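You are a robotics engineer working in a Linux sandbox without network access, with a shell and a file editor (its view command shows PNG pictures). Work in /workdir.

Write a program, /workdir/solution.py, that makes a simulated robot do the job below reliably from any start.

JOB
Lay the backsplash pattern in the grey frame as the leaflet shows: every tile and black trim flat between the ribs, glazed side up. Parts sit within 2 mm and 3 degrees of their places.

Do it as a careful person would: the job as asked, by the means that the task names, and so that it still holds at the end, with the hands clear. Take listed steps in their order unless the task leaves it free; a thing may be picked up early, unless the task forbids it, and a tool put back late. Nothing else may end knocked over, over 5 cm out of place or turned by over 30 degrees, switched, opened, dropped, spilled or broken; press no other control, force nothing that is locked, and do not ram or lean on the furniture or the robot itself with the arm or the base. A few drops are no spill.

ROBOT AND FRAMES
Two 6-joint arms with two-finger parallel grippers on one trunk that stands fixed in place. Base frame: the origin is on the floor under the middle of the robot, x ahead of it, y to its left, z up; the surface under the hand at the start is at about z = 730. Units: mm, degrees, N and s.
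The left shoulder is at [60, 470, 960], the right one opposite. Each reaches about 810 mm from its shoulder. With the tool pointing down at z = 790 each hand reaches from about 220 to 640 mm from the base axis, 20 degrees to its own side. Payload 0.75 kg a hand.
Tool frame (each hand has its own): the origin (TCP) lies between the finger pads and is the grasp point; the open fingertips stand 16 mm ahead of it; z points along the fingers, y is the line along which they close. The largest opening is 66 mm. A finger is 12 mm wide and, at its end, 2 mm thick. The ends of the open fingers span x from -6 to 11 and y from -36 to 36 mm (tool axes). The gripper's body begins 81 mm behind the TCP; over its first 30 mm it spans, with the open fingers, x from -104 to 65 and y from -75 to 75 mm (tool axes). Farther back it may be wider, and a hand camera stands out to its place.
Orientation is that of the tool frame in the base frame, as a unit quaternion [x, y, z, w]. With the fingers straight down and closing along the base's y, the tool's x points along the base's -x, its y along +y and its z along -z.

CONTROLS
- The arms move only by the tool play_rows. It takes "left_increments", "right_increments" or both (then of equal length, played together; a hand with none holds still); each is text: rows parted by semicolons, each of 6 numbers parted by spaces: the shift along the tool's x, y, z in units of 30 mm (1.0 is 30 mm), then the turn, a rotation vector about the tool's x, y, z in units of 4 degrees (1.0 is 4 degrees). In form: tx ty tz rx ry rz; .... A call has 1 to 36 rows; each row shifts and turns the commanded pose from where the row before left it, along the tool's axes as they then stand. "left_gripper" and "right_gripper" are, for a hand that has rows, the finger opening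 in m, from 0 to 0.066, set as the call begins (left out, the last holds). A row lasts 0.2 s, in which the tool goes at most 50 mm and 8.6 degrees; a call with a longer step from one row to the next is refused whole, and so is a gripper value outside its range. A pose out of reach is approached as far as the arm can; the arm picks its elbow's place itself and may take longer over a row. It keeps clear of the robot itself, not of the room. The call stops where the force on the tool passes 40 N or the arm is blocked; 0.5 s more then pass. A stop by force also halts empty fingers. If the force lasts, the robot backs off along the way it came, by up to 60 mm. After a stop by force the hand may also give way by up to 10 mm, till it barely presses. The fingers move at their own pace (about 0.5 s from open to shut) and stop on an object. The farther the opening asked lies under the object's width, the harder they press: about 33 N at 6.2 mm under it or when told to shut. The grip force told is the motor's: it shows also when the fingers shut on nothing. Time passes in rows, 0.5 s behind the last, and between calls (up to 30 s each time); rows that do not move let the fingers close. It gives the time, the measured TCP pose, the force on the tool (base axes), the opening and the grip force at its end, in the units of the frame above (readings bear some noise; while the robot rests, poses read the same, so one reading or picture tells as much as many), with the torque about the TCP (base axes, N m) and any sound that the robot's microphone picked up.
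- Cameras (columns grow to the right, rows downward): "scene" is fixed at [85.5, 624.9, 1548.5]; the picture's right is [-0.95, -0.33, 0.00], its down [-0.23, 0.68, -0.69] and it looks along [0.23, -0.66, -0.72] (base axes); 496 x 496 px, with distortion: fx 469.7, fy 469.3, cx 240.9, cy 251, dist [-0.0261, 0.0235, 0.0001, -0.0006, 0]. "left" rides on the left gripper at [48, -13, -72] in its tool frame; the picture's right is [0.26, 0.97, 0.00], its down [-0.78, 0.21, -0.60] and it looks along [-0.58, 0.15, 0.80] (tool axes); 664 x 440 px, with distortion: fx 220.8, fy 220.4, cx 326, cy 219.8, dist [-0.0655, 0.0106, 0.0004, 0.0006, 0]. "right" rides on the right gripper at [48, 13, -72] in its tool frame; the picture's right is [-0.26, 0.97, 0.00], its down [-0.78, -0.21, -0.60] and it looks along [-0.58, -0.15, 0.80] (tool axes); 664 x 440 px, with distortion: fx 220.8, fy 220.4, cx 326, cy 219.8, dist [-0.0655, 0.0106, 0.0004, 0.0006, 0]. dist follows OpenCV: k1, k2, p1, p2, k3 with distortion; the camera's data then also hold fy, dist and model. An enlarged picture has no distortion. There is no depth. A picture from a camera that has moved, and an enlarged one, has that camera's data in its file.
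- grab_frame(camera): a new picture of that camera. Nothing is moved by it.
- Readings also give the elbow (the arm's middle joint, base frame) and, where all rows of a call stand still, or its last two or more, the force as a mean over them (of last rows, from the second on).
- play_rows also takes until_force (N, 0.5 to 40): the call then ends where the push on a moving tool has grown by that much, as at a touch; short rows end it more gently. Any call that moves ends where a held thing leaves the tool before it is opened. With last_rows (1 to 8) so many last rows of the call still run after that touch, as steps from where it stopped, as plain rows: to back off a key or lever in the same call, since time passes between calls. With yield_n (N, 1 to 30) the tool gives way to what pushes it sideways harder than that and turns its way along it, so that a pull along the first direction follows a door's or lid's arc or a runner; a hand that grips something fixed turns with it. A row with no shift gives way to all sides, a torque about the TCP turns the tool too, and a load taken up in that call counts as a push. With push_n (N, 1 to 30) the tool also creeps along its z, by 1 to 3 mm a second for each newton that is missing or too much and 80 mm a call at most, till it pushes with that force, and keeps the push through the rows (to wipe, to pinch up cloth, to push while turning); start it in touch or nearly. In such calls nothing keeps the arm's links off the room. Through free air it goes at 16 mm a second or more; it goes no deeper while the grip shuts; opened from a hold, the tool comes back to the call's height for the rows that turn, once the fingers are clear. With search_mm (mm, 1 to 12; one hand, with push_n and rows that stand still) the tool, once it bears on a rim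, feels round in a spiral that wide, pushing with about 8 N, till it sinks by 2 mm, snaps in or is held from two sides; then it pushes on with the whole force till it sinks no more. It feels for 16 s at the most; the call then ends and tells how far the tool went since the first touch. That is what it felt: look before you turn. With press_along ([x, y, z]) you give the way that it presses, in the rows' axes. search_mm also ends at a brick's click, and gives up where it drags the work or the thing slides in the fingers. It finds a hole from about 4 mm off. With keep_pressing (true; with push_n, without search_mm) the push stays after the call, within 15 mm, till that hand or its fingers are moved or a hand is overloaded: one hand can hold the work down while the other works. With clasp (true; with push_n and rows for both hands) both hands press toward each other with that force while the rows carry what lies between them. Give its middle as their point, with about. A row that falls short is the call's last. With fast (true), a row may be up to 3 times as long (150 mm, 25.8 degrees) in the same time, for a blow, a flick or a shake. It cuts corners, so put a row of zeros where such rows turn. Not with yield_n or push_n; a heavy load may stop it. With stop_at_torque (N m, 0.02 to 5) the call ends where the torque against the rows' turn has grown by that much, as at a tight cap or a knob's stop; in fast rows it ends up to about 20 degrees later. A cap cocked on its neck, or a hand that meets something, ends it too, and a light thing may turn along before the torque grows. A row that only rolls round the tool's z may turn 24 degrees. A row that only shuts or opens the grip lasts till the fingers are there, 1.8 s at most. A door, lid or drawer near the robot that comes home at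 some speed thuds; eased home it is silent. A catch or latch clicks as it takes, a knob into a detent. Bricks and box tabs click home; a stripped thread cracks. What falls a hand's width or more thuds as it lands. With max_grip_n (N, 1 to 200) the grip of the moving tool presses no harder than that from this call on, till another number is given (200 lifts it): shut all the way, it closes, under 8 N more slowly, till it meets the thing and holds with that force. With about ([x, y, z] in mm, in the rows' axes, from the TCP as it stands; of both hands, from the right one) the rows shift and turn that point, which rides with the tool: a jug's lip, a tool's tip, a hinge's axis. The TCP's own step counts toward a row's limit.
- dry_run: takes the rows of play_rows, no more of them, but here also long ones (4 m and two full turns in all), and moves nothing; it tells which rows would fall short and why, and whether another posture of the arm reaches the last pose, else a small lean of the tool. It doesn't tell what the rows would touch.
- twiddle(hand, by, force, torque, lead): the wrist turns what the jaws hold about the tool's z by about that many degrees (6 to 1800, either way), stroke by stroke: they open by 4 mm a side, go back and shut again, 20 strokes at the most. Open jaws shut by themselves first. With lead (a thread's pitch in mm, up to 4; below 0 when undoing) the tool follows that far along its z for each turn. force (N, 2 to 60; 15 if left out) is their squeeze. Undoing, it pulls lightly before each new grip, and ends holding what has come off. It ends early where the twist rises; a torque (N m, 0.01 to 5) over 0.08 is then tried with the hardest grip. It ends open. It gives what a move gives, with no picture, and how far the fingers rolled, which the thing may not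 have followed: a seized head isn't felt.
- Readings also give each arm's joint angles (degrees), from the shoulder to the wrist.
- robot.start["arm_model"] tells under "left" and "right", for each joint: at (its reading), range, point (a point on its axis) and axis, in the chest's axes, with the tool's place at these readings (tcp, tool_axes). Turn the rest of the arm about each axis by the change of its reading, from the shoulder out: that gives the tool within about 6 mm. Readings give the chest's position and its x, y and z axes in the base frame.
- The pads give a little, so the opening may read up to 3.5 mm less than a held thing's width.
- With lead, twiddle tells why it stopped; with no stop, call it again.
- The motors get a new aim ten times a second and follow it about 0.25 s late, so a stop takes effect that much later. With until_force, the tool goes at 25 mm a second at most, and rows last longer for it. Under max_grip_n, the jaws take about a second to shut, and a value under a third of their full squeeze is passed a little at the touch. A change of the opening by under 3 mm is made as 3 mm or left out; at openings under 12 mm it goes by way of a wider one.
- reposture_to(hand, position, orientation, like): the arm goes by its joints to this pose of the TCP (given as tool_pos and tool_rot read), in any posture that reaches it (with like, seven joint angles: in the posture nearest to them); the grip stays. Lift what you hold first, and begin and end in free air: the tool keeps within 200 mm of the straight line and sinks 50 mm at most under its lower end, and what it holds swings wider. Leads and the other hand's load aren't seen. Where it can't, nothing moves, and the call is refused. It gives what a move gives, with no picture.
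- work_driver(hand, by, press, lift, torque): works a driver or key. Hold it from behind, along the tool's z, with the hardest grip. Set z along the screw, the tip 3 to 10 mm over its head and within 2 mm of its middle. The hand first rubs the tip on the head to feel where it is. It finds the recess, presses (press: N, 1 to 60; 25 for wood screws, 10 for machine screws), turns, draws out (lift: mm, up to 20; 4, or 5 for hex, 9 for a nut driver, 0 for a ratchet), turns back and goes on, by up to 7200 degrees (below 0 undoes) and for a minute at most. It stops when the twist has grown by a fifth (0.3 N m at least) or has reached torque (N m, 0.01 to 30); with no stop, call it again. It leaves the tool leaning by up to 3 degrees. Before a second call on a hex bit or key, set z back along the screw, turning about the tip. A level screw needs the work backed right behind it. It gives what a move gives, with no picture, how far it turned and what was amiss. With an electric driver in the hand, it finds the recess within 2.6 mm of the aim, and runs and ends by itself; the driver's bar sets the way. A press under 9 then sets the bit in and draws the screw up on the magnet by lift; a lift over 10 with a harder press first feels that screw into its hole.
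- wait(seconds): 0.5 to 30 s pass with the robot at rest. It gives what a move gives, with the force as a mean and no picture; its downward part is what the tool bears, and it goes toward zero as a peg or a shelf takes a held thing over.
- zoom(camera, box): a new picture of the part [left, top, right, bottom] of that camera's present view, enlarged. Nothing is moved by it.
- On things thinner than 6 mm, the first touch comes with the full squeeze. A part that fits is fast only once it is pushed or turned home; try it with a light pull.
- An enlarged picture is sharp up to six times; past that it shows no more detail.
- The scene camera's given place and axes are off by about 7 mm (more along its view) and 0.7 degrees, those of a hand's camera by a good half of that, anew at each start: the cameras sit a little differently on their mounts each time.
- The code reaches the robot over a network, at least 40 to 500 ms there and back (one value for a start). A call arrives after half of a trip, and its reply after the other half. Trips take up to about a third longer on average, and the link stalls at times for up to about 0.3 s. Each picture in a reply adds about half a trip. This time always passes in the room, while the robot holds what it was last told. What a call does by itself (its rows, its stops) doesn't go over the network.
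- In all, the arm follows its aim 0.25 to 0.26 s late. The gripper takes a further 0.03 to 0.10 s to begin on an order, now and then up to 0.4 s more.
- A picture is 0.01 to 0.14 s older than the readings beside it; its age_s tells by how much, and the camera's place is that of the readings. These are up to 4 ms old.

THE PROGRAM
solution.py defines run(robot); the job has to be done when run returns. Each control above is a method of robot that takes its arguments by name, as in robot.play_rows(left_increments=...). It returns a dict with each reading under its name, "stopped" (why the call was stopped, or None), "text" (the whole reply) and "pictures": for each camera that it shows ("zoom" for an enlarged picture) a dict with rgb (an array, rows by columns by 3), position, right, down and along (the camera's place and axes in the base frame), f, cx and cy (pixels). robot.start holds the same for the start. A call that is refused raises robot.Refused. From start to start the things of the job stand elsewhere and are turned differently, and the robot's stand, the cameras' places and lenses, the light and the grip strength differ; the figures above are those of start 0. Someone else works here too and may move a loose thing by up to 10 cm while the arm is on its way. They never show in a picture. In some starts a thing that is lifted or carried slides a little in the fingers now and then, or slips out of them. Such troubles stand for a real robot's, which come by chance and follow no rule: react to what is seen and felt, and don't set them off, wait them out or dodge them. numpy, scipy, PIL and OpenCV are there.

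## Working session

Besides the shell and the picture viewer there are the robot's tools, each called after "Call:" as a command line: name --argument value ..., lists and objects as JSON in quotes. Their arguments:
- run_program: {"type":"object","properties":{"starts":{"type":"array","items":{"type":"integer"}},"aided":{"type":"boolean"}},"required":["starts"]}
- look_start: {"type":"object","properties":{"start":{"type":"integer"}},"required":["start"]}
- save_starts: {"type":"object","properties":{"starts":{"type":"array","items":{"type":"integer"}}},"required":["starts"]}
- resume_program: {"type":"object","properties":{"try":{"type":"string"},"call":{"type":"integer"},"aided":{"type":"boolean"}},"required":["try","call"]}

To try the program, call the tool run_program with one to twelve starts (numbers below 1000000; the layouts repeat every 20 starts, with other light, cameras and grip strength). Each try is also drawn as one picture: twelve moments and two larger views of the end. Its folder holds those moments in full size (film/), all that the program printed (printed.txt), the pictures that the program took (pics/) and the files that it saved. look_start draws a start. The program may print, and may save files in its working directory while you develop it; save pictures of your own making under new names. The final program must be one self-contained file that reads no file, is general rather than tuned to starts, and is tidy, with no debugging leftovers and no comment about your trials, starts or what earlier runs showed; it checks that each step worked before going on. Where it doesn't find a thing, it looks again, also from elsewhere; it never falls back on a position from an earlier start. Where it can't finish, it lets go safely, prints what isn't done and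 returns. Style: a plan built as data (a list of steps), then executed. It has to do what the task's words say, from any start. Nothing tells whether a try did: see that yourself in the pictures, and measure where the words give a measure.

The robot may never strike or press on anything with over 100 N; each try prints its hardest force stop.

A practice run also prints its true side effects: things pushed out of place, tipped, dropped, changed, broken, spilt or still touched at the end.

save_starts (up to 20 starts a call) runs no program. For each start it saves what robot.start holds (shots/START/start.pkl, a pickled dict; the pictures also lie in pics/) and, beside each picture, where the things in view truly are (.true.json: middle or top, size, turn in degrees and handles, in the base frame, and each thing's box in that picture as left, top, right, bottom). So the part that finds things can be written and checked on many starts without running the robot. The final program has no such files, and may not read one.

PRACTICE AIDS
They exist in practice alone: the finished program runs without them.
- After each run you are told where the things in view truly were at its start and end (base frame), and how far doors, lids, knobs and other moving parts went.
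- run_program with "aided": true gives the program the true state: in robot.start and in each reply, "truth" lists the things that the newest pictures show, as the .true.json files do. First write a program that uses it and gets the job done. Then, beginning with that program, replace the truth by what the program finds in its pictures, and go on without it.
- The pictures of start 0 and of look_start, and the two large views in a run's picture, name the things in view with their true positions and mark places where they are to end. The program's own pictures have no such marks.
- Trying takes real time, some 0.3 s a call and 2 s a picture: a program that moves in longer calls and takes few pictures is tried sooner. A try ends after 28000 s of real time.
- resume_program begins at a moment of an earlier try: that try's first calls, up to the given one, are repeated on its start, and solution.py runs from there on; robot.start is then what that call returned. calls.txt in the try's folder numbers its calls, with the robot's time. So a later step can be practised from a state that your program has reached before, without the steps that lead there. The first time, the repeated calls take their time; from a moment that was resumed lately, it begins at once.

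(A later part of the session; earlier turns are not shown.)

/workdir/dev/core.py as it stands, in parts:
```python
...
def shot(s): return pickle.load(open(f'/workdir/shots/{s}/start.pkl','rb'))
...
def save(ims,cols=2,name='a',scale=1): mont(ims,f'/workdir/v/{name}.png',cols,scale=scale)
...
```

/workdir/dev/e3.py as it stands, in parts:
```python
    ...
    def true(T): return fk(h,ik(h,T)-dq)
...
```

```bash
cd /workdir/dev; cat src/50_plan.py src/60_cell.py
```

```text
# ---------------------------------------------------------------- choosing grips

HAND_BULK = np.vstack([box_corners((-100, 65), (-75, 75), (-81, -111)), box_corners((-45, 45), (-95, 95), (-115,)),
                       box_corners((-50, 50), (-50, 50), (-HAND,))])
HAND_UNDERSIDE = box_corners((-104, 0, 65), (-75, -35, 0, 35, 75), (-81,))
FINGER_OUTSIDE = np.array([corner + height * edge for height in (0, 6, 14)
                           for corner, edge in ((TIP_OUTER, EDGE_OUTER), (TIP_FAR + (0, 1.7, 0), (-0.37, 0.44, -1)))
                           for edge in [np.array(edge)]])
TRUNK_FRONT = 135.0
PICK_HOVER, LAY_HOVER = 32.0, 16.0
LEANS = (0, 8, 16, 22, 27, 31, 35, 38)


def clear_of_trunk(pose, margin=0.0):
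    return apply(pose, HAND_BULK)[:, 0].min() > TRUNK_FRONT + margin


def viewpoint(arm, target, distance, yaw=0.0):
    """A pose within reach from which the camera sees the target in the clear part of its picture."""
    aim = camera_mount(arm.side)[:3, 3] + distance * np.array([-0.2, 0.0, 0.98])
    bearing = np.degrees(np.arctan2(*(target - shoulder(arm.side))[1::-1]))
    options = [(abs(lean) + 25 * swing, tool_pose(target, yaw + swing * wrap(bearing - yaw), lean) @ motion(*-aim))
               for lean in range(-20, 55, 5) for swing in (0, 0.25, 0.5, 0.75, 1)]
    poses = [pose for _, pose in sorted(options, key=lambda option: option[0])]
    return next((pose for pose in poses if arm.reaches(pose, 4) and clear_of_trunk(pose, 25)), None)


@dataclass(frozen=True)
class Grip:
    """A pinch across a part's width: the tool's lean along the part, and how far off the middle it is."""
    lean: float
    offset: float

    @property
    def cost(self):
        return self.lean + 0.25 * abs(self.offset)

    def tool_in_part(self, part):
        pose = tool_pose((0, 0, 0), lean=self.lean)
        lowest = apply(pose, [TIP_NEAR, TIP_FAR])[:, 2].min()
        return shifted(pose, (self.offset - apply(pose, TIP)[0], 0, -lowest - (7.5 if part.is_trim else 5.0)))


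def grips(part):
    offsets = {"short trim": (0, -45), "long trim": (0, -55, -110)}.get(part.shape, (0,))
    return sorted((Grip(lean, offset) for lean in LEANS for offset in offsets), key=lambda grip: grip.cost)


@dataclass
class Entry:
    """How a part enters its place: tipped, one corner first, and then drawn into that corner of the ribs."""
    cell: np.ndarray
    toward: np.ndarray
    roll: float
    pitch: float
    slack: np.ndarray

    def corner(self, part):
        return part.size * (*self.toward / 2, -1)

    def landing(self, part):
        """The part's pose in the frame as its low corner touches down."""
        corner = self.corner(part)
        return (self.cell @ motion(*corner - (*self.toward * self.slack, 0), -self.toward[1] * self.roll,
                                   self.toward[0] * self.pitch) @ motion(*-corner))


class Planner:
    """Chooses arms and grips that are within reach and clear of everything, for the parts as they lie."""

    def __init__(self, arms, frame, parts):
        self.arms, self.frame, self.parts = arms, frame, parts

    def fits(self, arm, pose, hover, part, opening=None):
        if not (arm.reaches(pose, 1) and arm.reaches(raised(pose, hover), 0.5) and clear_of_trunk(pose)):
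            return False
        body = apply(pose, HAND_UNDERSIDE)
        fingers = apply(pose, np.vstack([on_finger(FINGER_OUTSIDE, sign, width) for sign in (1, -1)
                                         for width in (part.size[1], opening)])) if opening else body
        return body[:, 2].min() > self.frame[2, 3] + RIB_HEIGHT + 8 and not any(
            other.contains(body, 8).any() or other.contains(fingers, 1.5).any()
            for other in self.parts if other is not part)

    def pick_turn(self, arm, part, pose, grip):
        """The best turn for taking the part at this pose with this grip, or None."""
        tools = {turn: pose @ motion(rz=turn) @ grip.tool_in_part(part) for turn in part.turns}
        turns = sorted(tools, key=lambda turn: abs(arm.joints_for(tools[turn])[5]))
        return next((turn for turn in turns if self.fits(arm, tools[turn], PICK_HOVER, part, part.size[1] + 14)), None)

    def entries(self, part, place):
        """The ways into a place, with their costs."""
        length, width, height = part.size
        laid = [other for other in self.parts if other.place and other is not part]
        for turn, end, side in itertools.product(part.turns, (1, -1), (1, -1)):
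            cell = place.pose @ motion(rz=turn)

            def taken(xs, ys):
                spots = apply(self.frame @ cell, box_corners(xs, ys, (6 - height,)))
                return any(other.contains(spots).any() for other in laid)

            low_side, high_side = (taken((-length / 4, length / 4), (sign * (width / 2 + 8),)) for sign in (side, -side))
            high_end = taken((-end * (length / 2 + 8),), (0,))
            slack = np.array([1.5 if high_end else 3.5, 4.0 if part.is_trim else 3.0])
            if part.is_trim:
                if cell[:2, 1] @ cell[:2, 3] * side < 0:
                    for roll in (10, 14, 18, 22):
                        yield (2 * (roll - 10) + 10 * high_end + 6 * (end < 0),
                               Entry(cell, np.array([end, side]), roll, np.degrees(4.5 / length), slack))
            else:
                for roll in (10, 13, 17, 21)[high_side:]:
                    yield (1.5 * (roll - 10) + 15 * high_end + 60 * low_side,
                           Entry(cell, np.array([end, side]), roll, np.degrees(3.8 / length), slack))

    def ways_in(self, arm, part, place):
        """For each grip with which this arm can lay the part: the cost, the grip and the best entry."""
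        entries, ways = sorted(self.entries(part, place), key=lambda option: option[0]), []
        for grip in grips(part):
            options = []
            for cost, entry in entries:
                tool = self.frame @ entry.landing(part) @ grip.tool_in_part(part)
                if (not options or cost < options[0][0]) and self.fits(arm, tool, LAY_HOVER + 20, part):
                    joints = arm.joints_for(tool)
                    strain = abs(joints[5]) / 15 + max(0.0, 40 - joints[2]) / 2 + max(0.0, joints[1] - 66) * 2
                    options = sorted(options + [(cost + strain, entry)], key=lambda option: option[0])
            if options:
                ways.append((options[0][0] + grip.cost, grip, options[0][1]))
        return sorted(ways, key=lambda way: way[0])

    def rests(self, part, place):
        """Poses in which the part lies firm and level on the ribs or on laid tiles, clear of its own place."""
        tops = [apply(other.pose, sample_lines(rectangle(*other.size[:2] - 6), 6.0, 0.0)[0])
                for other in self.parts if other is not part]
        support = np.vstack([apply(self.frame, RIB_POINTS), *tops])
        loose = [other for other in self.parts if other is not part and (other.is_trim or not other.place)]
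        for x, y, yaw in itertools.product(range(-84, 61, 12), range(-120, 121, 12), range(0, 180, 15)):
            if part.is_trim and yaw % 90 or part.shape == "square" and yaw >= 90:
                continue
            yield self.frame @ motion(x, y, 0, rz=yaw), support, loose

    def rest_pose(self, part, spot, support, loose):
        below = apply(inv(spot), support)
        margins = (np.abs(below[:, :2]) - part.size[:2] / 2).max(1)
        if not (margins < -2).any():
            return None
        height = below[margins < 12, 2].max()
        firm = below[(margins < -2) & (below[:, 2] > height - 2), :2].astype(np.float32)
        if len(firm) < 3 or cv2.pointPolygonTest(cv2.convexHull(firm), (0.0, 0.0), True) < min(8, part.size[1] / 4):
            return None
        pose = raised(spot, height + part.size[2])
        outline = apply(pose, sample_lines(rectangle(*part.size[:2] + 24, -part.size[2]), 8.0, 0.0)[0])
        return None if any(other.contains(outline, 3).any() for other in loose) else pose

    def route(self, candidates, place):
        """The steps that bring one of these parts to its place: directly, or handed on over the frame."""
        ways = {arm: self.ways_in(arm, candidates[0], place) for arm in self.arms.values()}
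        direct = [(cost + norm((part.pose - self.frame)[:2, 3]) / 100, [Step("lay", arm, part, grip, turn, place, entry)])
                  for arm in ways for cost, grip, entry in ways[arm] for part in candidates
                  for turn in [self.pick_turn(arm, part, part.pose, grip)] if turn is not None]
        options = [min(direct, key=lambda option: option[0])] if direct else []
        for taker, giver in itertools.product(ways, ways):
            if ways[taker] and (not options or ways[taker][0][0] + HANDOVER_COST < options[0][0]):
                options += self.handover(giver, taker, candidates, ways[taker][:3], place)
        return min(options, key=lambda option: option[0])[1] if options else None

    def handover(self, giver, taker, candidates, ways, place):
        picks = [(grip, part, turn) for grip in grips(candidates[0]) for part in candidates
                 for turn in [self.pick_turn(giver, part, part.pose, grip)] if turn is not None]
        if not picks:
            return []

        def remoteness(option):
            return max(norm(option[0][:2, 3] - shoulder(arm.side)[:2]) for arm in (giver, taker))

        best, tried = [], 0
        for spot, support, loose in sorted(self.rests(picks[0][1], place), key=remoteness):
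            rest = self.rest_pose(picks[0][1], spot, support, loose)
            if rest is None:
                continue
            tried += 1
            cost = next((cost for cost, grip, _ in ways if self.pick_turn(taker, picks[0][1], rest, grip) is not None), None)
            for grip, part, turn in picks if cost is not None else ():
                if best and cost + grip.cost + HANDOVER_COST >= best[0][0]:
                    break
                rest_turn = self.pick_turn(giver, part, rest, grip)
                if rest_turn is not None:
                    best = [(cost + grip.cost + HANDOVER_COST,
                             [Step("hand on", giver, part, grip, turn, place, rest @ motion(rz=rest_turn))])]
            if tried > (60 if best else 300):
                break
        return best


HANDOVER_COST = 40.0


@dataclass
class Step:
    action: str
    arm: Arm
    part: Part
    grip: Grip
    turn: float
    place: Place
    target: object



# ---------------------------------------------------------------- looking

TRAVEL_Z = 832.0
FLOOR_SPOTS = box_corners(np.arange(-1.5, 2) * GRID, np.arange(-2.5, 3) * GRID, (0,))
# Where the cameras look for loose parts, from the frame's middle.
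SURVEY = {"right": ((-170, -40), (-110, -340), (-60, -230)), "left": ((-170, 40), (-110, 340), (-30, 250))}


class Failure(Exception):
    """A step that did not work."""


class Cell:
    """The robot, and what it knows about the frame and the parts."""

    def __init__(self, robot):
        self.robot = robot
        self.arms = {side: Arm(robot, side) for side in SIDES}
        self.calibration = Calibration(self.arms)
        self.parts = []

    @property
    def frame(self):
        return self.calibration.frame

    @property
    def laid(self):
        return [part for part in self.parts if part.place]

    def look(self, arm, tag=""):
        view = View(arm, self.robot.grab_frame(camera=arm.side)["pictures"][arm.side])
        snap(self, arm, tag)  # DEV
        return view

    def travel(self, arm, goal, **options):
        """Goes up, across and down, so that nothing on the board is touched."""
        ends = [raised(pose, max(0.0, TRAVEL_Z - pose[2, 3])) for pose in (arm.pose, goal)]
        stopped = arm.move(*ends, goal, step=40, **options)
        if stopped:
            raise Failure(f"the {arm.side} arm stopped on its way: {stopped}")

    def park(self, arm):
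        rest = tool_pose((340, 440 * SIDES[arm.side], 930))
        if norm((arm.pose - rest)[:3, 3]) > 30:
            self.travel(arm, rest)

    def use(self, side):
        """This arm, with the other one out of its way."""
        for other in self.arms.values():
            if other.side != side:
                self.park(other)
        return self.arms[side]

    def see_frame(self, view):
        """Corrects the calibration by the ribs and the laid tiles in this picture."""
        pose, prior = self.calibration.expect(view)
        hidden = view.covered([apply(view.from_base @ part.pose, part.corners(1.0)) for part in self.parts])
        loose = view.covered([apply(view.from_base @ part.pose, part.corners(2.0)) for part in self.parts if not part.place])
        tiles = [part_edges(view, part, pose @ part.seat, loose, self.laid, part.seat)
                 for part in self.laid if not part.is_trim]
        fit = fit_frame(view, pose, prior, hidden, tiles)
        good = fit.support > 0.6 and fit.agreeing > 80
        say("frame", view.arm.side, fit.agreeing, fit.visible, "moved", twist(inv(pose) @ fit.pose))  # DEV
        if good:
            surprise = twist(inv(pose) @ fit.pose)[[0, 1, 5]]
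            if np.any(np.abs(surprise) > 3 * np.sqrt(np.diag(prior)[[0, 1, 5]])):
                self.calibration.loosen(norm(surprise[:2]), abs(surprise[2]))
            self.calibration.update(view, fit)
            for part in self.laid:
                part.pose = self.frame @ part.seat
        return good

    def see_part(self, view, part, prior):
        """Corrects a part's pose by this picture; false if it is not there."""
        fit = fit_part(view, part, view.from_base @ part.pose, prior, self.parts)
        say("part", fit.agreeing, fit.visible, "moved", twist(inv(view.from_base @ part.pose) @ fit.pose))  # DEV
        if fit.support > 0.55 and fit.agreeing > 20:
            part.pose = inv(view.from_base) @ fit.pose
            return True
        return False

    def calibrate(self):
        for arm in self.arms.values():
            view = View(arm, self.robot.start["pictures"][arm.side])
            arm.mount_error = twist(camera_mount(arm.side) @ locate_fingers(view).pose)
        view = View(self.arms["left"], self.robot.start["pictures"]["left"])
        seen = inv(view.from_base) @ fit_frame(view, *self.calibration.expect(view), view.covered()).pose
        self.calibration.frame_state[:2] = seen[:2, 3]
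        self.calibration.covariance[:2, :2] = spread(20, 20)
        for arm in self.arms.values():
            arm.reposture(tool_pose((340, 440 * SIDES[arm.side], 930)))
            say("lead", arm.lead)  # DEV
        for side, sign in SIDES.items():
            arm = self.use(side)
            for spot, distance, yaw in (((-40, 40), 200, -10), ((-20, 70), 170, -70), ((-60, 20), 150, 10)):
                self.travel(arm, viewpoint(arm, apply(self.frame, (spot[0], spot[1] * sign, 0)), distance, yaw * sign))
                view = self.look(arm, "calibrate")
                if self.see_frame(view) and arm.grey is None:
                    floor = view.project(apply(view.from_base @ self.frame, FLOOR_SPOTS))
                    arm.grey = np.median(view.at(view.rgb, floor[~view.at(view.covered(), floor)]), 0)

    def look_over(self, side, spot):
        """Adds the loose parts round this spot to those known."""
        arm = self.use(side)
        pose = viewpoint(arm, spot, 330)
        if pose is not None:
            self.travel(arm, pose)
            view = self.look(arm, "survey")
            for part in find_parts(view, self.frame, self.laid):
                say("   found", part.colour, part.shape, twist(part.pose))  # DEV
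                self.parts = [other for other in self.parts if other.place or not other.overlaps(part)] + [part]

    def survey(self):
        for side, spots in SURVEY.items():
            for spot in spots:
                self.look_over(side, apply(self.frame, (*spot, 0)))
```

```bash
cd /workdir/dev; cat src/70_hand.py; echo ------; cat dbg.py do.py e6.py e8.py; echo -----; cat core.py
```

```text
# ---------------------------------------------------------------- handling

class Hand:
    """An arm at work on one part."""

    def __init__(self, cell, step):
        self.cell, self.step, self.part = cell, step, step.part
        self.arm = cell.use(step.arm.side)
        self.in_tool = None

    def tool_for(self, pose):
        return pose @ inv(self.in_tool)

    def move(self, *waypoints, **options):
        stopped = self.arm.move(*waypoints, **options)
        if self.in_tool is not None:
            self.part.pose = self.arm.pose @ self.in_tool
        if stopped:
            raise Failure(f"the {self.arm.side} arm stopped: {stopped}")

    def pick(self):
        cell, arm, part = self.cell, self.arm, self.part
        part.pose = part.pose @ motion(rz=self.step.turn)
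        prior = spread(5, 5, 0.7, 0.3, 0.2, 3) if part.is_trim else spread(5, 5, 3, 0.7, 0.7, 3)

        def grasp():
            return part.pose @ self.step.grip.tool_in_part(part)

        cell.travel(arm, raised(grasp(), PICK_HOVER), opening=part.size[1] + 14)
        for height in (12, 0):
            if not cell.see_part(cell.look(arm, "pick"), part, prior):
                cell.parts.remove(part)
                raise Failure("the part is no longer where it was seen")
            if height:
                self.move(raised(grasp(), height))
        self.move(grasp(), step=6)
        arm.settle(grasp(), (2.5, 1.0, 2.0))
        say("grasp miss", twist(inv(grasp()) @ arm.pose))  # DEV
        arm.grip(0)
        if abs(arm.opening - (part.size[1] - 1)) > 2.5:
            raise Failure(f"the fingers closed to {arm.opening:.0f} mm")
        held = inv(arm.pose) @ part.pose
        self.in_tool = motion(held[0, 3], 0, held[2, 3], ry=np.degrees(np.arctan2(-held[0, 2], -held[2, 2]))) @ DOWN
        self.move(raised(arm.pose, 25))
        self.see_held(cell.look(arm, "lifted"))

    def see_held(self, view):
        """Corrects how the part sits between the fingers."""
        prior = spread(4, 0.7, 1.0, 0.7, 0.7, 0.7) if self.part.is_trim else spread(3, 0.7, 2, 1, 3, 1)
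        fit = fit_part(view, self.part, view.from_tool @ self.in_tool, prior)
        say("held", fit.agreeing, fit.visible, "moved", twist(inv(view.from_tool @ self.in_tool) @ fit.pose))  # DEV
        if abs(self.arm.opening - (self.part.size[1] - 1)) > 2.5:
            raise Failure("the part has left the fingers")
        if fit.support > 0.5:
            self.in_tool = inv(view.from_tool) @ fit.pose
        self.part.pose = self.arm.pose @ self.in_tool

    def look(self, tag=""):
        view = self.cell.look(self.arm, tag)
        self.see_held(view)
        self.cell.see_frame(view)
        self.part.pose = self.arm.pose @ self.in_tool

    def release(self):
        self.arm.grip(self.part.size[1] + 8)
        self.in_tool = None
        self.move(raised(self.arm.pose, 35), step=12, free=False)

    def hand_on(self):
        cell, rest = self.cell, self.step.target
        cell.travel(self.arm, raised(self.tool_for(rest), LAY_HOVER))
        self.look("rest")
        self.move(raised(self.tool_for(rest), 5))
        self.move(raised(self.tool_for(rest), -2), free=False, step=4)
        self.release()
        self.part.pose = rest

    def lay(self):
        cell, arm, part, entry = self.cell, self.arm, self.part, self.step.target

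        def landing():
            return self.tool_for(cell.frame @ entry.landing(part))

        def gap():
            """The low corner's distance from its seat: along, across and above."""
            corner = entry.corner(part)
            return (apply(inv(cell.frame @ entry.cell) @ part.pose, corner) - corner) * (*-entry.toward, 1)

        cell.travel(arm, raised(landing(), LAY_HOVER))
        self.look("hover")
        say("gap hover", gap(), "aim", entry.slack)  # DEV
        arm.settle(raised(landing(), 8), (1.2, 1.5, 0.8))
        part.pose = arm.pose @ self.in_tool
        say("gap above", gap(), twist(inv(cell.frame @ entry.landing(part)) @ part.pose)[3:])  # DEV
        self.move(raised(landing(), -1), step=4, free=False)
        self.look("landed")
        say("gap landed", gap(), twist(inv(cell.frame @ entry.landing(part)) @ part.pose)[3:], arm.lead)  # DEV
        axes = (cell.frame @ entry.cell)[:3, :3] * (*-entry.toward, 1)
        stop = np.r_[RIB_HEIGHT * np.tan(np.radians([entry.pitch, entry.roll])) - PLAY, 0.0]
        push = np.array([0.7, 0.7, 1.0])
        for _ in range(12):
            open_gaps = gap() > np.maximum(stop + 0.6, (0.4, 0.4, 1.2))
            if not open_gaps.any():
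                self.look("seated")
                say("gap seated", gap())  # DEV
                if np.all(gap() < np.maximum(stop + 0.9, (0.7, 0.7, 1.5))):
                    break
            target = np.maximum(stop, gap() - 3) - push
            if gap()[2] > 2.5:
                target[:2] = np.maximum(gap()[:2], 1.0)
            self.move(shifted(landing(), axes @ (target - (*entry.slack, 0))), step=3, free=False)
            push = np.minimum(push + 0.6 * (gap() > np.maximum(stop + 0.6, (0.4, 0.4, 1.2))), 4.0)
            say("gap", gap(), "aimed", target, twist(inv(cell.frame @ entry.landing(part)) @ part.pose)[3:], arm.lead)  # DEV
        self.release()
        part.pose = cell.frame @ entry.cell
        view = cell.look(arm, "laid")
        cell.see_frame(view)
        cell.see_part(view, part, spread(2, 2, 2, 3, 3, 2))
        error = twist(inv(cell.frame @ entry.cell) @ part.pose)
        say("RESULT", self.step.place.name, error, truth(cell, part, entry.cell))  # DEV
        part.place, part.seat = self.step.place, entry.cell @ motion(*error[:2].clip(-1.25, 1.25))
        part.pose = cell.frame @ part.seat
------

# ---- development harness (not part of the final program)
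import pickle as _pk, time as _tm, traceback as _tb, copy as _cp
np.set_printoptions(precision=2,suppress=True,linewidth=200)
class Logged:
    def __init__(s,robot,n0=0):
        s._r=robot;s.start=robot.start;s.Refused=robot.Refused;s.log=[('start',{},s._strip(robot.start),0)];s.n=n0;s.last=robot.start
    def _strip(s,r):
        r=dict(r)
        if r.get('pictures'): r['pictures']={k:{a:b for a,b in p.items() if a!='rgb'} for k,p in r['pictures'].items()}
        return r
    def __getattr__(s,name):
        if name.startswith('_'): raise AttributeError(name)
        def f(**kw):
            t=_tm.time();s.n+=1;r=getattr(s._r,name)(**kw);s.log.append((name,dict(kw),s._strip(r),_tm.time()-t))
            if 'left_tool_pos' in r: s.last=r
            if r.get('stopped'): print('   [stopped]',r['stopped'])
            return r
        return f
    def __reduce__(s): return (dict,())
NOTES=[]
def note(robot,tag,**kw): NOTES.append(dict(n=robot.n,tag=tag,**_cp.deepcopy(kw)))
def run(robot):
    r=Logged(robot);t=_tm.time()
    try: main(r)
    except Exception: print(_tb.format_exc())
    print('calls',r.n,'real s',round(_tm.time()-t),'robot s',r.last['time_s'])
    _pk.dump((r.log,NOTES),open('log.pkl','wb'))
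def say(*a): print('  ',*a)
def snap(cell,arm,tag):
    note(cell.robot,tag,side=arm.side,off=arm.offsets,me=arm.mount_error,grey=arm.grey,frame=cell.frame,cov=cell.calibration.covariance,
         parts=[(p.colour,p.shape,p.pose,p.place and p.place.name,None) for p in cell.parts])
def truth(cell,part,cellpose):
    t=next((l[2]['truth'] for l in cell.robot.log[::-1] if l[2].get('truth')),None)
    if not t or part.is_trim: return ''
    f=[x for l in cell.robot.log for x in l[2].get('truth') or [] if 'frame' in x['name']][-1]
    F=motion(*f['centre'][:2],754,rz=wrap(f['yaw']+90,180));C=F@cellpose
    c=[x for x in t if 'tile' in x['name']]
    if not c: return 'no truth'
    x=min(c,key=lambda x:norm(np.subtract(x['centre'][:2],C[:2,3])))
    return f"TRUE {apply(inv(C),x['centre'])+(0,0,6)} yaw {wrap(x['yaw']-heading(C),90):.0f} tilt {x['tilt']} frame {f['centre'][:2]} {f['yaw']}"
def checkpoint(cell,name):
    _pk.dump(dict(n=cell.robot.n,arms={h:{k:v for k,v in a.__dict__.items() if k!='robot'} for h,a in cell.arms.items()},fs=cell.calibration.frame_state,cov=cell.calibration.covariance,
      parts=[(p.colour,p.shape,p.pose,p.place and p.place.name,None) for p in cell.parts]),open(f'cp_{name}.pkl','wb'));print('checkpoint',name,'call',cell.robot.n)
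def restore(robot,path):
    d=_pk.load(open(path,'rb'));robot.start=_pk.load(open('/workdir/shots/0/start.pkl','rb'));c=Cell(robot);pl={p.name:p for p in itertools.chain(*LEAFLET)}
    for h,a in d['arms'].items(): c.arms[h].__dict__.update(a)
    c.calibration.frame_state=d['fs'];c.calibration.covariance=d['cov'];c.parts=[Part(a,b,p,pl.get(n)) for a,b,p,n,s in d['parts']];return c

def do_places(c,places):
    for place in places:
        for k in range(4):
            cand=[p for p in c.parts if not p.place and (p.colour,p.shape)==(place.colour,place.shape)]
            on=[p for p in cand if p.pose[2,3]>FLOOR_Z+p.size[2]]
            step=Planner(c.arms,c.frame,c.parts).route(on or cand,place)[0]
            print(place.name,step.action,step.arm.side,step.grip,'call',c.robot.n, step.action=='lay' and (step.target.toward,step.target.roll,heading(step.target.cell)))
            h=Hand(c,step);h.pick()
            if step.action=='lay': h.lay();break
            h.hand_on()
        checkpoint(c,str(len(c.laid)))

def do_places(c,places):
    for place in places:
        for k in range(4):
            cand=[p for p in c.parts if not p.place and (p.colour,p.shape)==(place.colour,place.shape)]
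            on=[p for p in cand if p.pose[2,3]>FLOOR_Z+p.size[2]]
            step=Planner(c.arms,c.frame,c.parts).route(on or cand,place)[0]
            print(place.name,step.action,step.arm.side,step.grip,'call',c.robot.n, step.action=='lay' and (step.target.toward,step.target.roll,heading(step.target.cell)))
            h=Hand(c,step);h.pick()
            if step.action=='lay': h.lay();break
            h.hand_on()
        checkpoint(c,str(len(c.laid)))
def main(robot):
    c=Cell(robot);c.calibrate();c.survey();print(len(c.parts),'parts');checkpoint(c,'0')
    do_places(c,LEAFLET[0]+LEAFLET[1][:2])
def main(robot):
    c=restore(robot,'/workdir/runs/011_start16/cp_8.pkl')
    for side,sp in(('right',(-60,-230)),('left',(-30,250))): c.look_over(side,apply(c.frame,(*sp,0)))
    print(len(c.parts))
    do_places(c,list(itertools.chain(*LEAFLET))[8:])
-----
import glob,os,pickle,json,sys,time
_d=os.path.dirname(os.path.abspath(__file__))
for _f in sorted(glob.glob(_d+'/src/[0-9]*.py')): exec(compile(open(_f).read(),_f,'exec'))
from mont import mont
np.set_printoptions(precision=2,suppress=True,linewidth=200)
class FakeRobot:
    def __init__(s,start): s.start=start
def bgr(v,k=1): return cv2.resize(v.rgb[...,::-1].astype(np.uint8),None,fx=k,fy=k,interpolation=cv2.INTER_CUBIC)
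def dots(v,im,X,col=(0,0,255),k=1):
    for u in v.project(X[X[:,2]>10]):
        if abs(u).max()<5000: cv2.circle(im,tuple((((u+.5)*k-.5)*16).astype(int)),10,col,-1,cv2.LINE_AA,4)
    return im
def outl(im,m,col=(0,255,0)):
    cv2.drawContours(im,cv2.findContours(m.astype(np.uint8),cv2.RETR_LIST,cv2.CHAIN_APPROX_NONE)[0],-1,col,1);return im
def shot(s): return pickle.load(open(f'/workdir/shots/{s}/start.pkl','rb'))
class Run:
    def __init__(s,n):
        s.dir=glob.glob(f'/workdir/runs/{n:03d}_*')[0];s.log,s.notes=pickle.load(open(s.dir+'/log.pkl','rb'))
    def picture(s,i,cam=None):
        k=cam or list(s.log[i][2]['pictures'])[0];p=dict(s.log[i][2]['pictures'][k]);p['rgb']=cv2.imread(s.file(i,k))[...,::-1].copy();return p
    def file(s,i,k):
        if i==0: return f'{s.dir}/pics/000_{k}.png'
        fs=sorted((f for f in glob.glob(s.dir+'/pics/*.png') if '/000_' not in f),key=lambda f:int(os.path.basename(f).split('_')[0]))
        return fs[-sum(1 for l in s.log[i:] if l[2].get('pictures'))]
    def reply(s,i):
        while i and 'left_tool_pos' not in s.log[i][2]: i-=1
        return s.log[i][2] if 'left_tool_pos' in s.log[i][2] else shot(0)
    def view(s,nt):
        a=Arm(FakeRobot(s.reply(nt['n'])),nt['side']);a.offsets=nt['off'].copy();a.mount_error=nt['me'].copy();a.grey=nt['grey'];return View(a,s.picture(nt['n']))
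    def commands(s,h):
        T=reading(s.log[0][2],h)
        for i,(n,kw,r,_) in enumerate(s.log):
            if n=='play_rows' and h+'_increments' in kw:
                for row in kw[h+'_increments'].split(';'): T=T@motion(*np.array(row.split(),float)*[30,30,30,4,4,4])
                yield i,T,reading(r,h),r
def show_part(v,p,pose,m=None,k=2,crop=True,others=()):
    m=v.covered() if m is None else m
    e=part_edges(v,p,pose,m,others);im=bgr(v,k);dots(v,im,apply(pose,e.points),(0,0,255),k)
    for u in e.find(v,pose,4)[2]: cv2.circle(im,tuple((((u+.5)*k-.5)*16).astype(int)),12,(0,255,0),-1,cv2.LINE_AA,4)
    outl(im,cv2.resize(m.astype(np.uint8),None,fx=k,fy=k,interpolation=cv2.INTER_NEAREST),(255,128,0))
    if crop:
        u=v.project(apply(pose,e.points));c=((u.clip(0,[im.shape[1]/k,im.shape[0]/k]).min(0)+u.clip(0,[im.shape[1]/k,im.shape[0]/k]).max(0))/2*k).astype(int)
        x0=int(np.clip(c[0]-260,0,max(0,im.shape[1]-520)));y0=int(np.clip(c[1]-220,0,max(0,im.shape[0]-440)));im=im[y0:y0+440,x0:x0+520]
    return im
def say(*a): print('  ',*a)
PL={p.name:p for p in itertools.chain(*LEAFLET)}
def parts_of(nt): return [Part(a,b,p.copy(),PL.get(n)) for a,b,p,n,s in nt['parts']]
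def save(ims,cols=2,name='a',scale=1): mont(ims,f'/workdir/v/{name}.png',cols,scale=scale)
def frame_edges(v,nt):
    parts=parts_of(nt);laid=[p for p in parts if p.place];pose=v.from_base@nt['frame']
    hidden=v.covered([apply(v.from_base@p.pose,p.corners(1.0)) for p in parts]);loose=v.covered([apply(v.from_base@p.pose,p.corners(2.0)) for p in parts if not p.place])
    return pose,[Edges(RIB_POINTS,RIB_DIRECTIONS,v.light,ridge_response,hidden)]+[part_edges(v,p,pose@p.place.pose,loose,laid,p.place.pose) for p in laid if not p.is_trim]
def show_edges(v,pose,sets,k=2,reach=3):
    im=bgr(v,k)
    for e in sets:
        X=apply(pose,e.points);ok=(X[:,2]>15)&(norm(X,axis=1)<2.3*v.focal)&~v.at(e.hidden,v.project(X));dots(v,im,X[ok],(0,0,255),k)
        for u in e.find(v,pose,reach)[2]: cv2.circle(im,tuple((((u+.5)*k-.5)*16).astype(int)),12,(0,255,0),-1,cv2.LINE_AA,4)
    return im
```

View /workdir/start0/pics/000_scene.png

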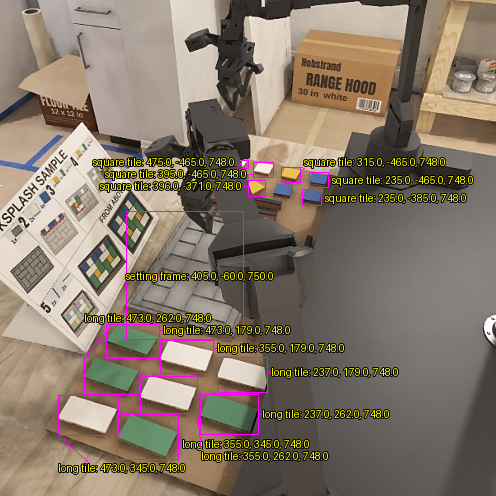

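```bash
cd /workdir/runs; ls; ls 012_*; tail -n 75 012_*/printed.txt | cut -c1-200
```

```text
002_start0
003_start7
004_start0
005_start3
006_start3
007_start0
008_start16
009_start16
010_start16
011_start16
012_start16
calls.txt
cp_10.pkl
cp_11.pkl
cp_12.pkl
cp_13.pkl
cp_14.pkl
cp_9.pkl
film
film.png
log.pkl
pics
printed.txt
solution.py
   gap landed [5.07 3.27 0.11] [ 0.32 -0.1  -0.08] [ 0.27 -0.23 -1.43  0.12  0.16  0.23]
   gap [ 0.57 -0.68 -0.6 ] aimed [ 1.37 -0.43 -1.  ] [-0.22 -0.08  0.28] [ 0.11 -2.05 -0.59  0.04  0.37 -0.18]
   gap [-0.47 -0.65 -0.06] aimed [-2.35 -0.8  -1.  ] [ 0.27 -0.49 -0.39] [ 0.3  -2.01 -0.62  0.27  0.89 -0.12]
   held 86 110 moved [ 0.11  0.08 -0.19  0.07 -0.72 -0.06]
   frame left 143 295 moved [-1.44 -0.44 -1.09 -0.19 -1.32  0.21]
   gap seated [-0.19 -0.33 -0.79]
   frame left 288 435 moved [-1.15  0.39  0.15  0.13 -0.14  0.24]
   part 117 117 moved [-0.29 -0.85  0.13  0.24  0.8   0.34]
   RESULT white long tile at row 2, column 4 [-0.15 -0.78  0.28  0.24  0.8   0.35] TRUE [0. 0. 0.] yaw 0 tilt 0 frame [455.0, 40.0] -90.0
checkpoint 12 call 97
green long tile at row 3, column 4 lay left Grip(lean=16, offset=0) call 97 (array([ 1, -1]), 13, np.float64(0.0))
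   part 132 132 moved [ 0.75  2.58 -2.63 -0.23  0.09  0.01]
   part 132 132 moved [-0.23  0.23  0.79 -0.12 -0.12 -0.03]
   grasp miss [-0.7   0.82 -0.57  0.   -0.03 -0.11]
   held 107 107 moved [-0.24  0.   -0.01  0.13 -0.22 -0.11]
   held 80 107 moved [ 0.05  0.04 -0.1  -0.05 -0.06  0.01]
   frame left 360 577 moved [-0.22  1.36 -1.69  0.2   0.17  0.01]
   gap hover [7.57 2.64 7.32] aim [3.5 3. ]
   gap above [6.19 5.6  5.49] [ 0.77  0.57 -0.09]
   held 82 108 moved [-0.14 -0.11  0.22 -0.17 -0.42 -0.12]
   frame left 366 574 moved [ 0.38 -0.26  0.93 -0.14 -0.01 -0.1 ]
   gap landed [3.47 4.01 1.55] [-0.21 -0.22 -0.04] [ 0.24 -0.48 -0.72  0.49  0.35 -0.14]
   gap [0.12 1.82 0.79] aimed [-0.23  0.31 -1.  ] [-0.01  0.2  -0.13] [ 0.25 -0.29 -1.81  0.1   0.78  0.3 ]
   gap [ 0.09 -0.27  1.09] aimed [-1.75 -1.4  -1.  ] [ 0.37  0.4  -0.2 ] [ 0.04 -0.74 -0.81  0.53 -0.19  0.11]
   held 82 108 moved [-0.05 -0.02  0.09  0.03  0.35  0.06]
   frame left 385 561 moved [ 0.48  0.13  0.04 -0.09  0.   -0.07]
   gap seated [ 0.4 -0.2  0.8]
   frame left 438 781 moved [ 0.09 -0.07  0.52 -0.02 -0.08 -0.02]
   part 119 123 moved [-0.31 -0.11  1.69 -2.05 -1.27 -0.84]
   RESULT green long tile at row 3, column 4 [-0.31 -0.11  1.69 -2.05 -1.27 -0.84] TRUE [0. 0. 0.] yaw 0 tilt 0 frame [455.0, 40.0] -90.0
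checkpoint 13 call 119
yellow square tile at row 3, column 5 lay right Grip(lean=0, offset=0) call 119 (array([1, 1]), 13, np.float64(90.0))
   part 83 84 moved [ 2.5   0.44 -1.97 -0.18  0.54 -0.37]
   part 81 84 moved [ 0.25  0.19 -0.14 -0.12  0.31  0.13]
   grasp miss [ 1.71 -0.28  0.18 -0.13  0.13  0.46]
   held 63 63 moved [-0.37  0.18  0.66  0.35 -0.98  0.41]
   held 58 63 moved [-0.07  0.08  0.19  0.4  -0.43  0.11]
   frame right 403 789 moved [ 0.62 -0.2  -0.44 -0.14 -0.1  -0.14]
   gap hover [ 2.9   2.69 16.75] aim [3.5 3. ]
   gap above [3.99 3.07 5.32] [ 0.07  0.27 -0.14]
   held 64 64 moved [ 0.03 -0.02  0.06  0.11 -0.03 -0.04]
   frame right 323 647 moved [ 0.58 -0.48 -0.4  -0.18 -0.03 -0.13]
   gap landed [ 2.65  4.22 -0.2 ] [-0.06 -0.19 -0.03] [-0.27 -0.3  -0.23 -0.02 -0.16  0.05]
   gap [ 2.35  4.2  -0.19] aimed [-1.05  0.52 -1.  ] [ 0.18  0.23 -0.17] [ 0.51 -0.26 -0.65 -0.07 -0.22  0.39]
   gap [ 1.23  4.72 -0.08] aimed [-1.95 -0.1  -1.  ] [ 0.1   0.15 -0.19] [ 0.58 -0.39 -0.22 -0.29 -0.56  0.46]
   gap [ 0.54  4.86 -0.01] aimed [-2.73 -0.18 -1.  ] [-0.08  0.15 -0.12] [ 0.55 -0.28 -0.21 -0.14 -0.39  0.42]
   gap [ 0.44  4.85 -0.11] aimed [-3.33 -0.64 -1.  ] [-0.08  0.15 -0.12] [ 0.62 -0.31 -0.3  -0.   -0.29  0.47]
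   gap [ 0.47  4.92 -0.11] aimed [-3.93 -1.25 -1.  ] [-0.07  0.14 -0.04] [ 0.72 -0.21 -0.39 -0.01 -0.24  0.64]
   gap [ 0.44  4.91 -0.09] aimed [-4.53 -1.78 -1.  ] [ 0.08  0.48 -0.1 ] [ 0.76 -0.57  0.39 -0.01 -0.59  0.71]
   gap [-0.03  6.38  1.79] aimed [-4.83 -2.09 -1.  ] [-0.32  0.39 -0.12] [ 0.79 -2.38  0.33  0.3  -0.84  0.65]
   gap [0.24 7.16 0.51] aimed [-4.83 -0.62 -1.6 ] [-0.48  0.55 -0.1 ] [ 0.66 -0.33  0.07  0.56 -0.73  0.39]
   gap [0.49 7.2  0.  ] aimed [-4.83  0.16 -1.6 ] [-0.49  0.54  0.06] [ 0.62 -0.33 -0.28  0.58 -0.5   0.45]
   gap [ 0.49  7.2  -0.2 ] aimed [-4.83  0.2  -1.6 ] [-0.49  0.54  0.06] [ 0.61 -0.22 -0.3   0.58 -0.47  0.44]
   gap [ 0.49  7.3  -0.3 ] aimed [-4.83  0.2  -1.6 ] [-0.49  0.54  0.06] [ 0.62 -0.25 -0.27  0.58 -0.48  0.45]
   gap [ 0.39  7.4  -0.8 ] aimed [-4.83  0.3  -1.6 ] [-0.49  0.54  0.06] [ 0.61 -0.33 -0.23  0.59 -0.45  0.43]
   frame right 476 984 moved [ 0.49  2.36 -0.4  -0.22 -0.04 -0.26]
   part 73 84 moved [ -0.24  -3.41   5.98 -10.33  -0.11   1.45]
   RESULT yellow square tile at row 3, column 5 [ -0.24  -3.41   5.98 -10.33  -0.11   1.45] TRUE [ 1. -5.  6.] yaw 1 tilt 17 frame [455.0, 40.0] -90.0
checkpoint 14 call 151
Traceback (most recent call last):
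  File "solution.py", line 1218, in run
    try: main(r)
         ~~~~^^^
  File "solution.py", line 1258, in main
    do_places(c,list(itertools.chain(*LEAFLET))[8:])
    ~~~~~~~~~^^^^^^^^^^^^^^^^^^^^^^^^^^^^^^^^^^^^^^^
  File "solution.py", line 1248, in do_places
    step=Planner(c.arms,c.frame,c.parts).route(on or cand,place)[0]
         ~~~~~~~~~~~~~~~~~~~~~~~~~~~~~~~~~~~~~^^^^^^^^^^^^^^^^^^
  File "solution.py", line 901, in route
    ways = {arm: self.ways_in(arm, candidates[0], place) for arm in self.arms.values()}
                                   ~~~~~~~~~~^^^
IndexError: list index out of range

calls 151 real s 398 robot s 640.9
```

```bash
cd /workdir/dev; cat mont.py; ls /workdir/shots | wc -l; ls /workdir/shots/0 /workdir/shots/0/pics; cat > t11.py <<'E'
from core import *
ims=[]
for s in range(20):
    st=shot(s);p=st['pictures']['scene'];t=json.load(open(f'/workdir/shots/{s}/pics/000_scene.true.json'))
    t=t if isinstance(t,list) else t.get('things',t)
    f=[x for x in t if 'frame' in x['name']][0]
    c=np.array(f['centre'])+(215,0,110)-p['position'];u=np.array([c@p['right'],c@p['down']])/(c@p['along'])*p['f']+(p['cx'],p['cy'])
    M=np.array([[2,0,160-2*u[0]],[0,2,190-2*u[1]]]);ims.append(cv2.warpAffine(p['rgb'][...,::-1].copy(),M,(320,380),flags=cv2.INTER_CUBIC))
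save(ims,5)
E
python3 t11.py; cat e5.py | head -40
```

```text
import sys,cv2,numpy as np
def mont(files,out,cols=2,rot=False,scale=1):
    a=[]
    for f in files:
        x=cv2.imread(f) if isinstance(f,str) else f
        if rot and x.shape[1]>x.shape[0]: x=cv2.rotate(x,cv2.ROTATE_180)
        if scale!=1: x=cv2.resize(x,None,fx=scale,fy=scale,interpolation=cv2.INTER_AREA if scale<1 else cv2.INTER_CUBIC)
        a.append(x)
    H=max(x.shape[0] for x in a);W=max(x.shape[1] for x in a)
    a=[cv2.copyMakeBorder(x,0,H-x.shape[0]+2,0,W-x.shape[1]+2,cv2.BORDER_CONSTANT) for x in a]
    while len(a)%cols:a.append(a[0]*0)
    cv2.imwrite(out,np.vstack([np.hstack(a[i:i+cols]) for i in range(0,len(a),cols)]))
if __name__=='__main__':
    mont(sys.argv[3:],sys.argv[1],int(sys.argv[2]))
20
/workdir/shots/0:
pics
start.pkl

/workdir/shots/0/pics:
000_left.json
000_left.png
000_left.true.json
000_right.json
000_right.png
000_right.true.json
000_scene.json
000_scene.png
000_scene.true.json
def grasp(part,k=0,lean=0,off=0,depth=5.5):
    G=part.pose@motion(rz=90*k)@motion(off,0,0)@DOWN@motion(ry=-lean)
    low=min(apply(G,[TIP_NEAR,TIP_FAR])[:,2]);mid=apply(G,TIP)
    return shifted(G,apply(part.pose@motion(rz=90*k),(off,0,0))-[mid[0],mid[1],low+depth])
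def main(robot):
    import os;print(os.getcwd(),os.path.exists('/workdir/dev/e5.py'))
    c=Cell(robot);c.calibrate()
    def shot(arm,tag,zoom=None,**kw):
        v=c.look(arm);note(robot,tag,side=arm.side,off=arm.offsets,me=arm.mount_error,grey=arm.grey,frame=c.frame,**kw)
        if zoom: robot.zoom(camera=arm.side,box=zoom);note(robot,tag+'z',side=arm.side,off=arm.offsets,me=arm.mount_error,grey=arm.grey,frame=c.frame,**kw)
        return v
    found={}
    for side,spots in(('right',[(30,-300),(-120,-330),(-170,0)]),('left',[(-170,0),(-130,320),(40,320)])):
        arm=c.use(side);found[side]=[]
        for sp in spots:
            P=viewpoint(arm,apply(c.frame,(*sp,0)),330);print(sp,P[:3,3],tilt(P));arm.move(P,step=45)
            v=shot(arm,'survey');ps=find_parts(v,v.covered());found[side]+=ps
            for p in ps: print('   ',p.colour,p.shape,twist(p.pose))
    def test(side,shape,colour,near,lean,off=0,depth=5.5,yaw=0):
        arm=c.use(side);p=min([p for p in found['left']+found['right'] if p.shape==shape and p.colour==colour],key=lambda p:norm(p.pose[:2,3]-apply(c.frame,(*near,0))[:2]))
        k=min(range(4) if shape=='square' else (0,2),key=lambda k:abs(wrap(heading(p.pose)+90*k-yaw)))
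        G=lambda:grasp(p,k,lean,off,depth)
        print('TEST',side,shape,colour,lean,off,depth,arm.reaches(G()),robot.n)
        arm.move(raised(arm.pose,max(0,820-arm.pose[2,3])),raised(G(),60),opening=66 if 'trim' not in shape else 36)
        for hgt in(60,25,8,0):
            arm.move(raised(G(),hgt)); 
            if hgt==0: arm.settle(G(),(2,1,2))
            v=shot(arm,'over',[166,40,498,260] if hgt in(25,0) else None,part=(p.colour,p.shape,p.pose))
            f=fit_part(v,p,v.from_base@p.pose,spread(3,3,2,.5,.5,2),v.covered());new=inv(v.from_base)@f.pose
            print(' h',hgt,'miss',twist(inv(raised(G(),hgt))@arm.pose),'fit',twist(inv(p.pose)@new),f.agreeing,f.visible,'lead',arm.lead)
            p.pose=motion(*new[:3,3],rz=heading(new))
        g=inv(arm.pose)@p.pose
        arm.grip(0);print(' closed',arm.opening,robot.last[side+'_finger_force']);arm.grip(0);print(' closed',arm.opening,robot.last[side+'_finger_force'])
        T=arm.pose
        for tag,P in(('shut',None),('lift',raised(T,25)),('moved',shifted(T,(40,0,40))),('back',raised(T,20))):
            if P is not None: arm.move(P)
            v=shot(arm,tag,[166,40,498,260] if tag=='lift' else None,part=(p.colour,p.shape,arm.pose@g))
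            f=fit_part(v,p,v.from_tool@g,spread(4,2,3,3,6,3),v.covered());g2=inv(v.from_tool)@f.pose
            print(' ',tag,'in hand',twist(inv(g)@g2),f.agreeing,f.visible,arm.opening,'z',arm.pose[2,3]-T[2,3]);
        arm.move(raised(T,6));arm.move(raised(T,-1),free=False);arm.grip(p.size[1]+12);arm.move(raised(T,50));shot(arm,'after',part=(p.colour,p.shape,p.pose))
```

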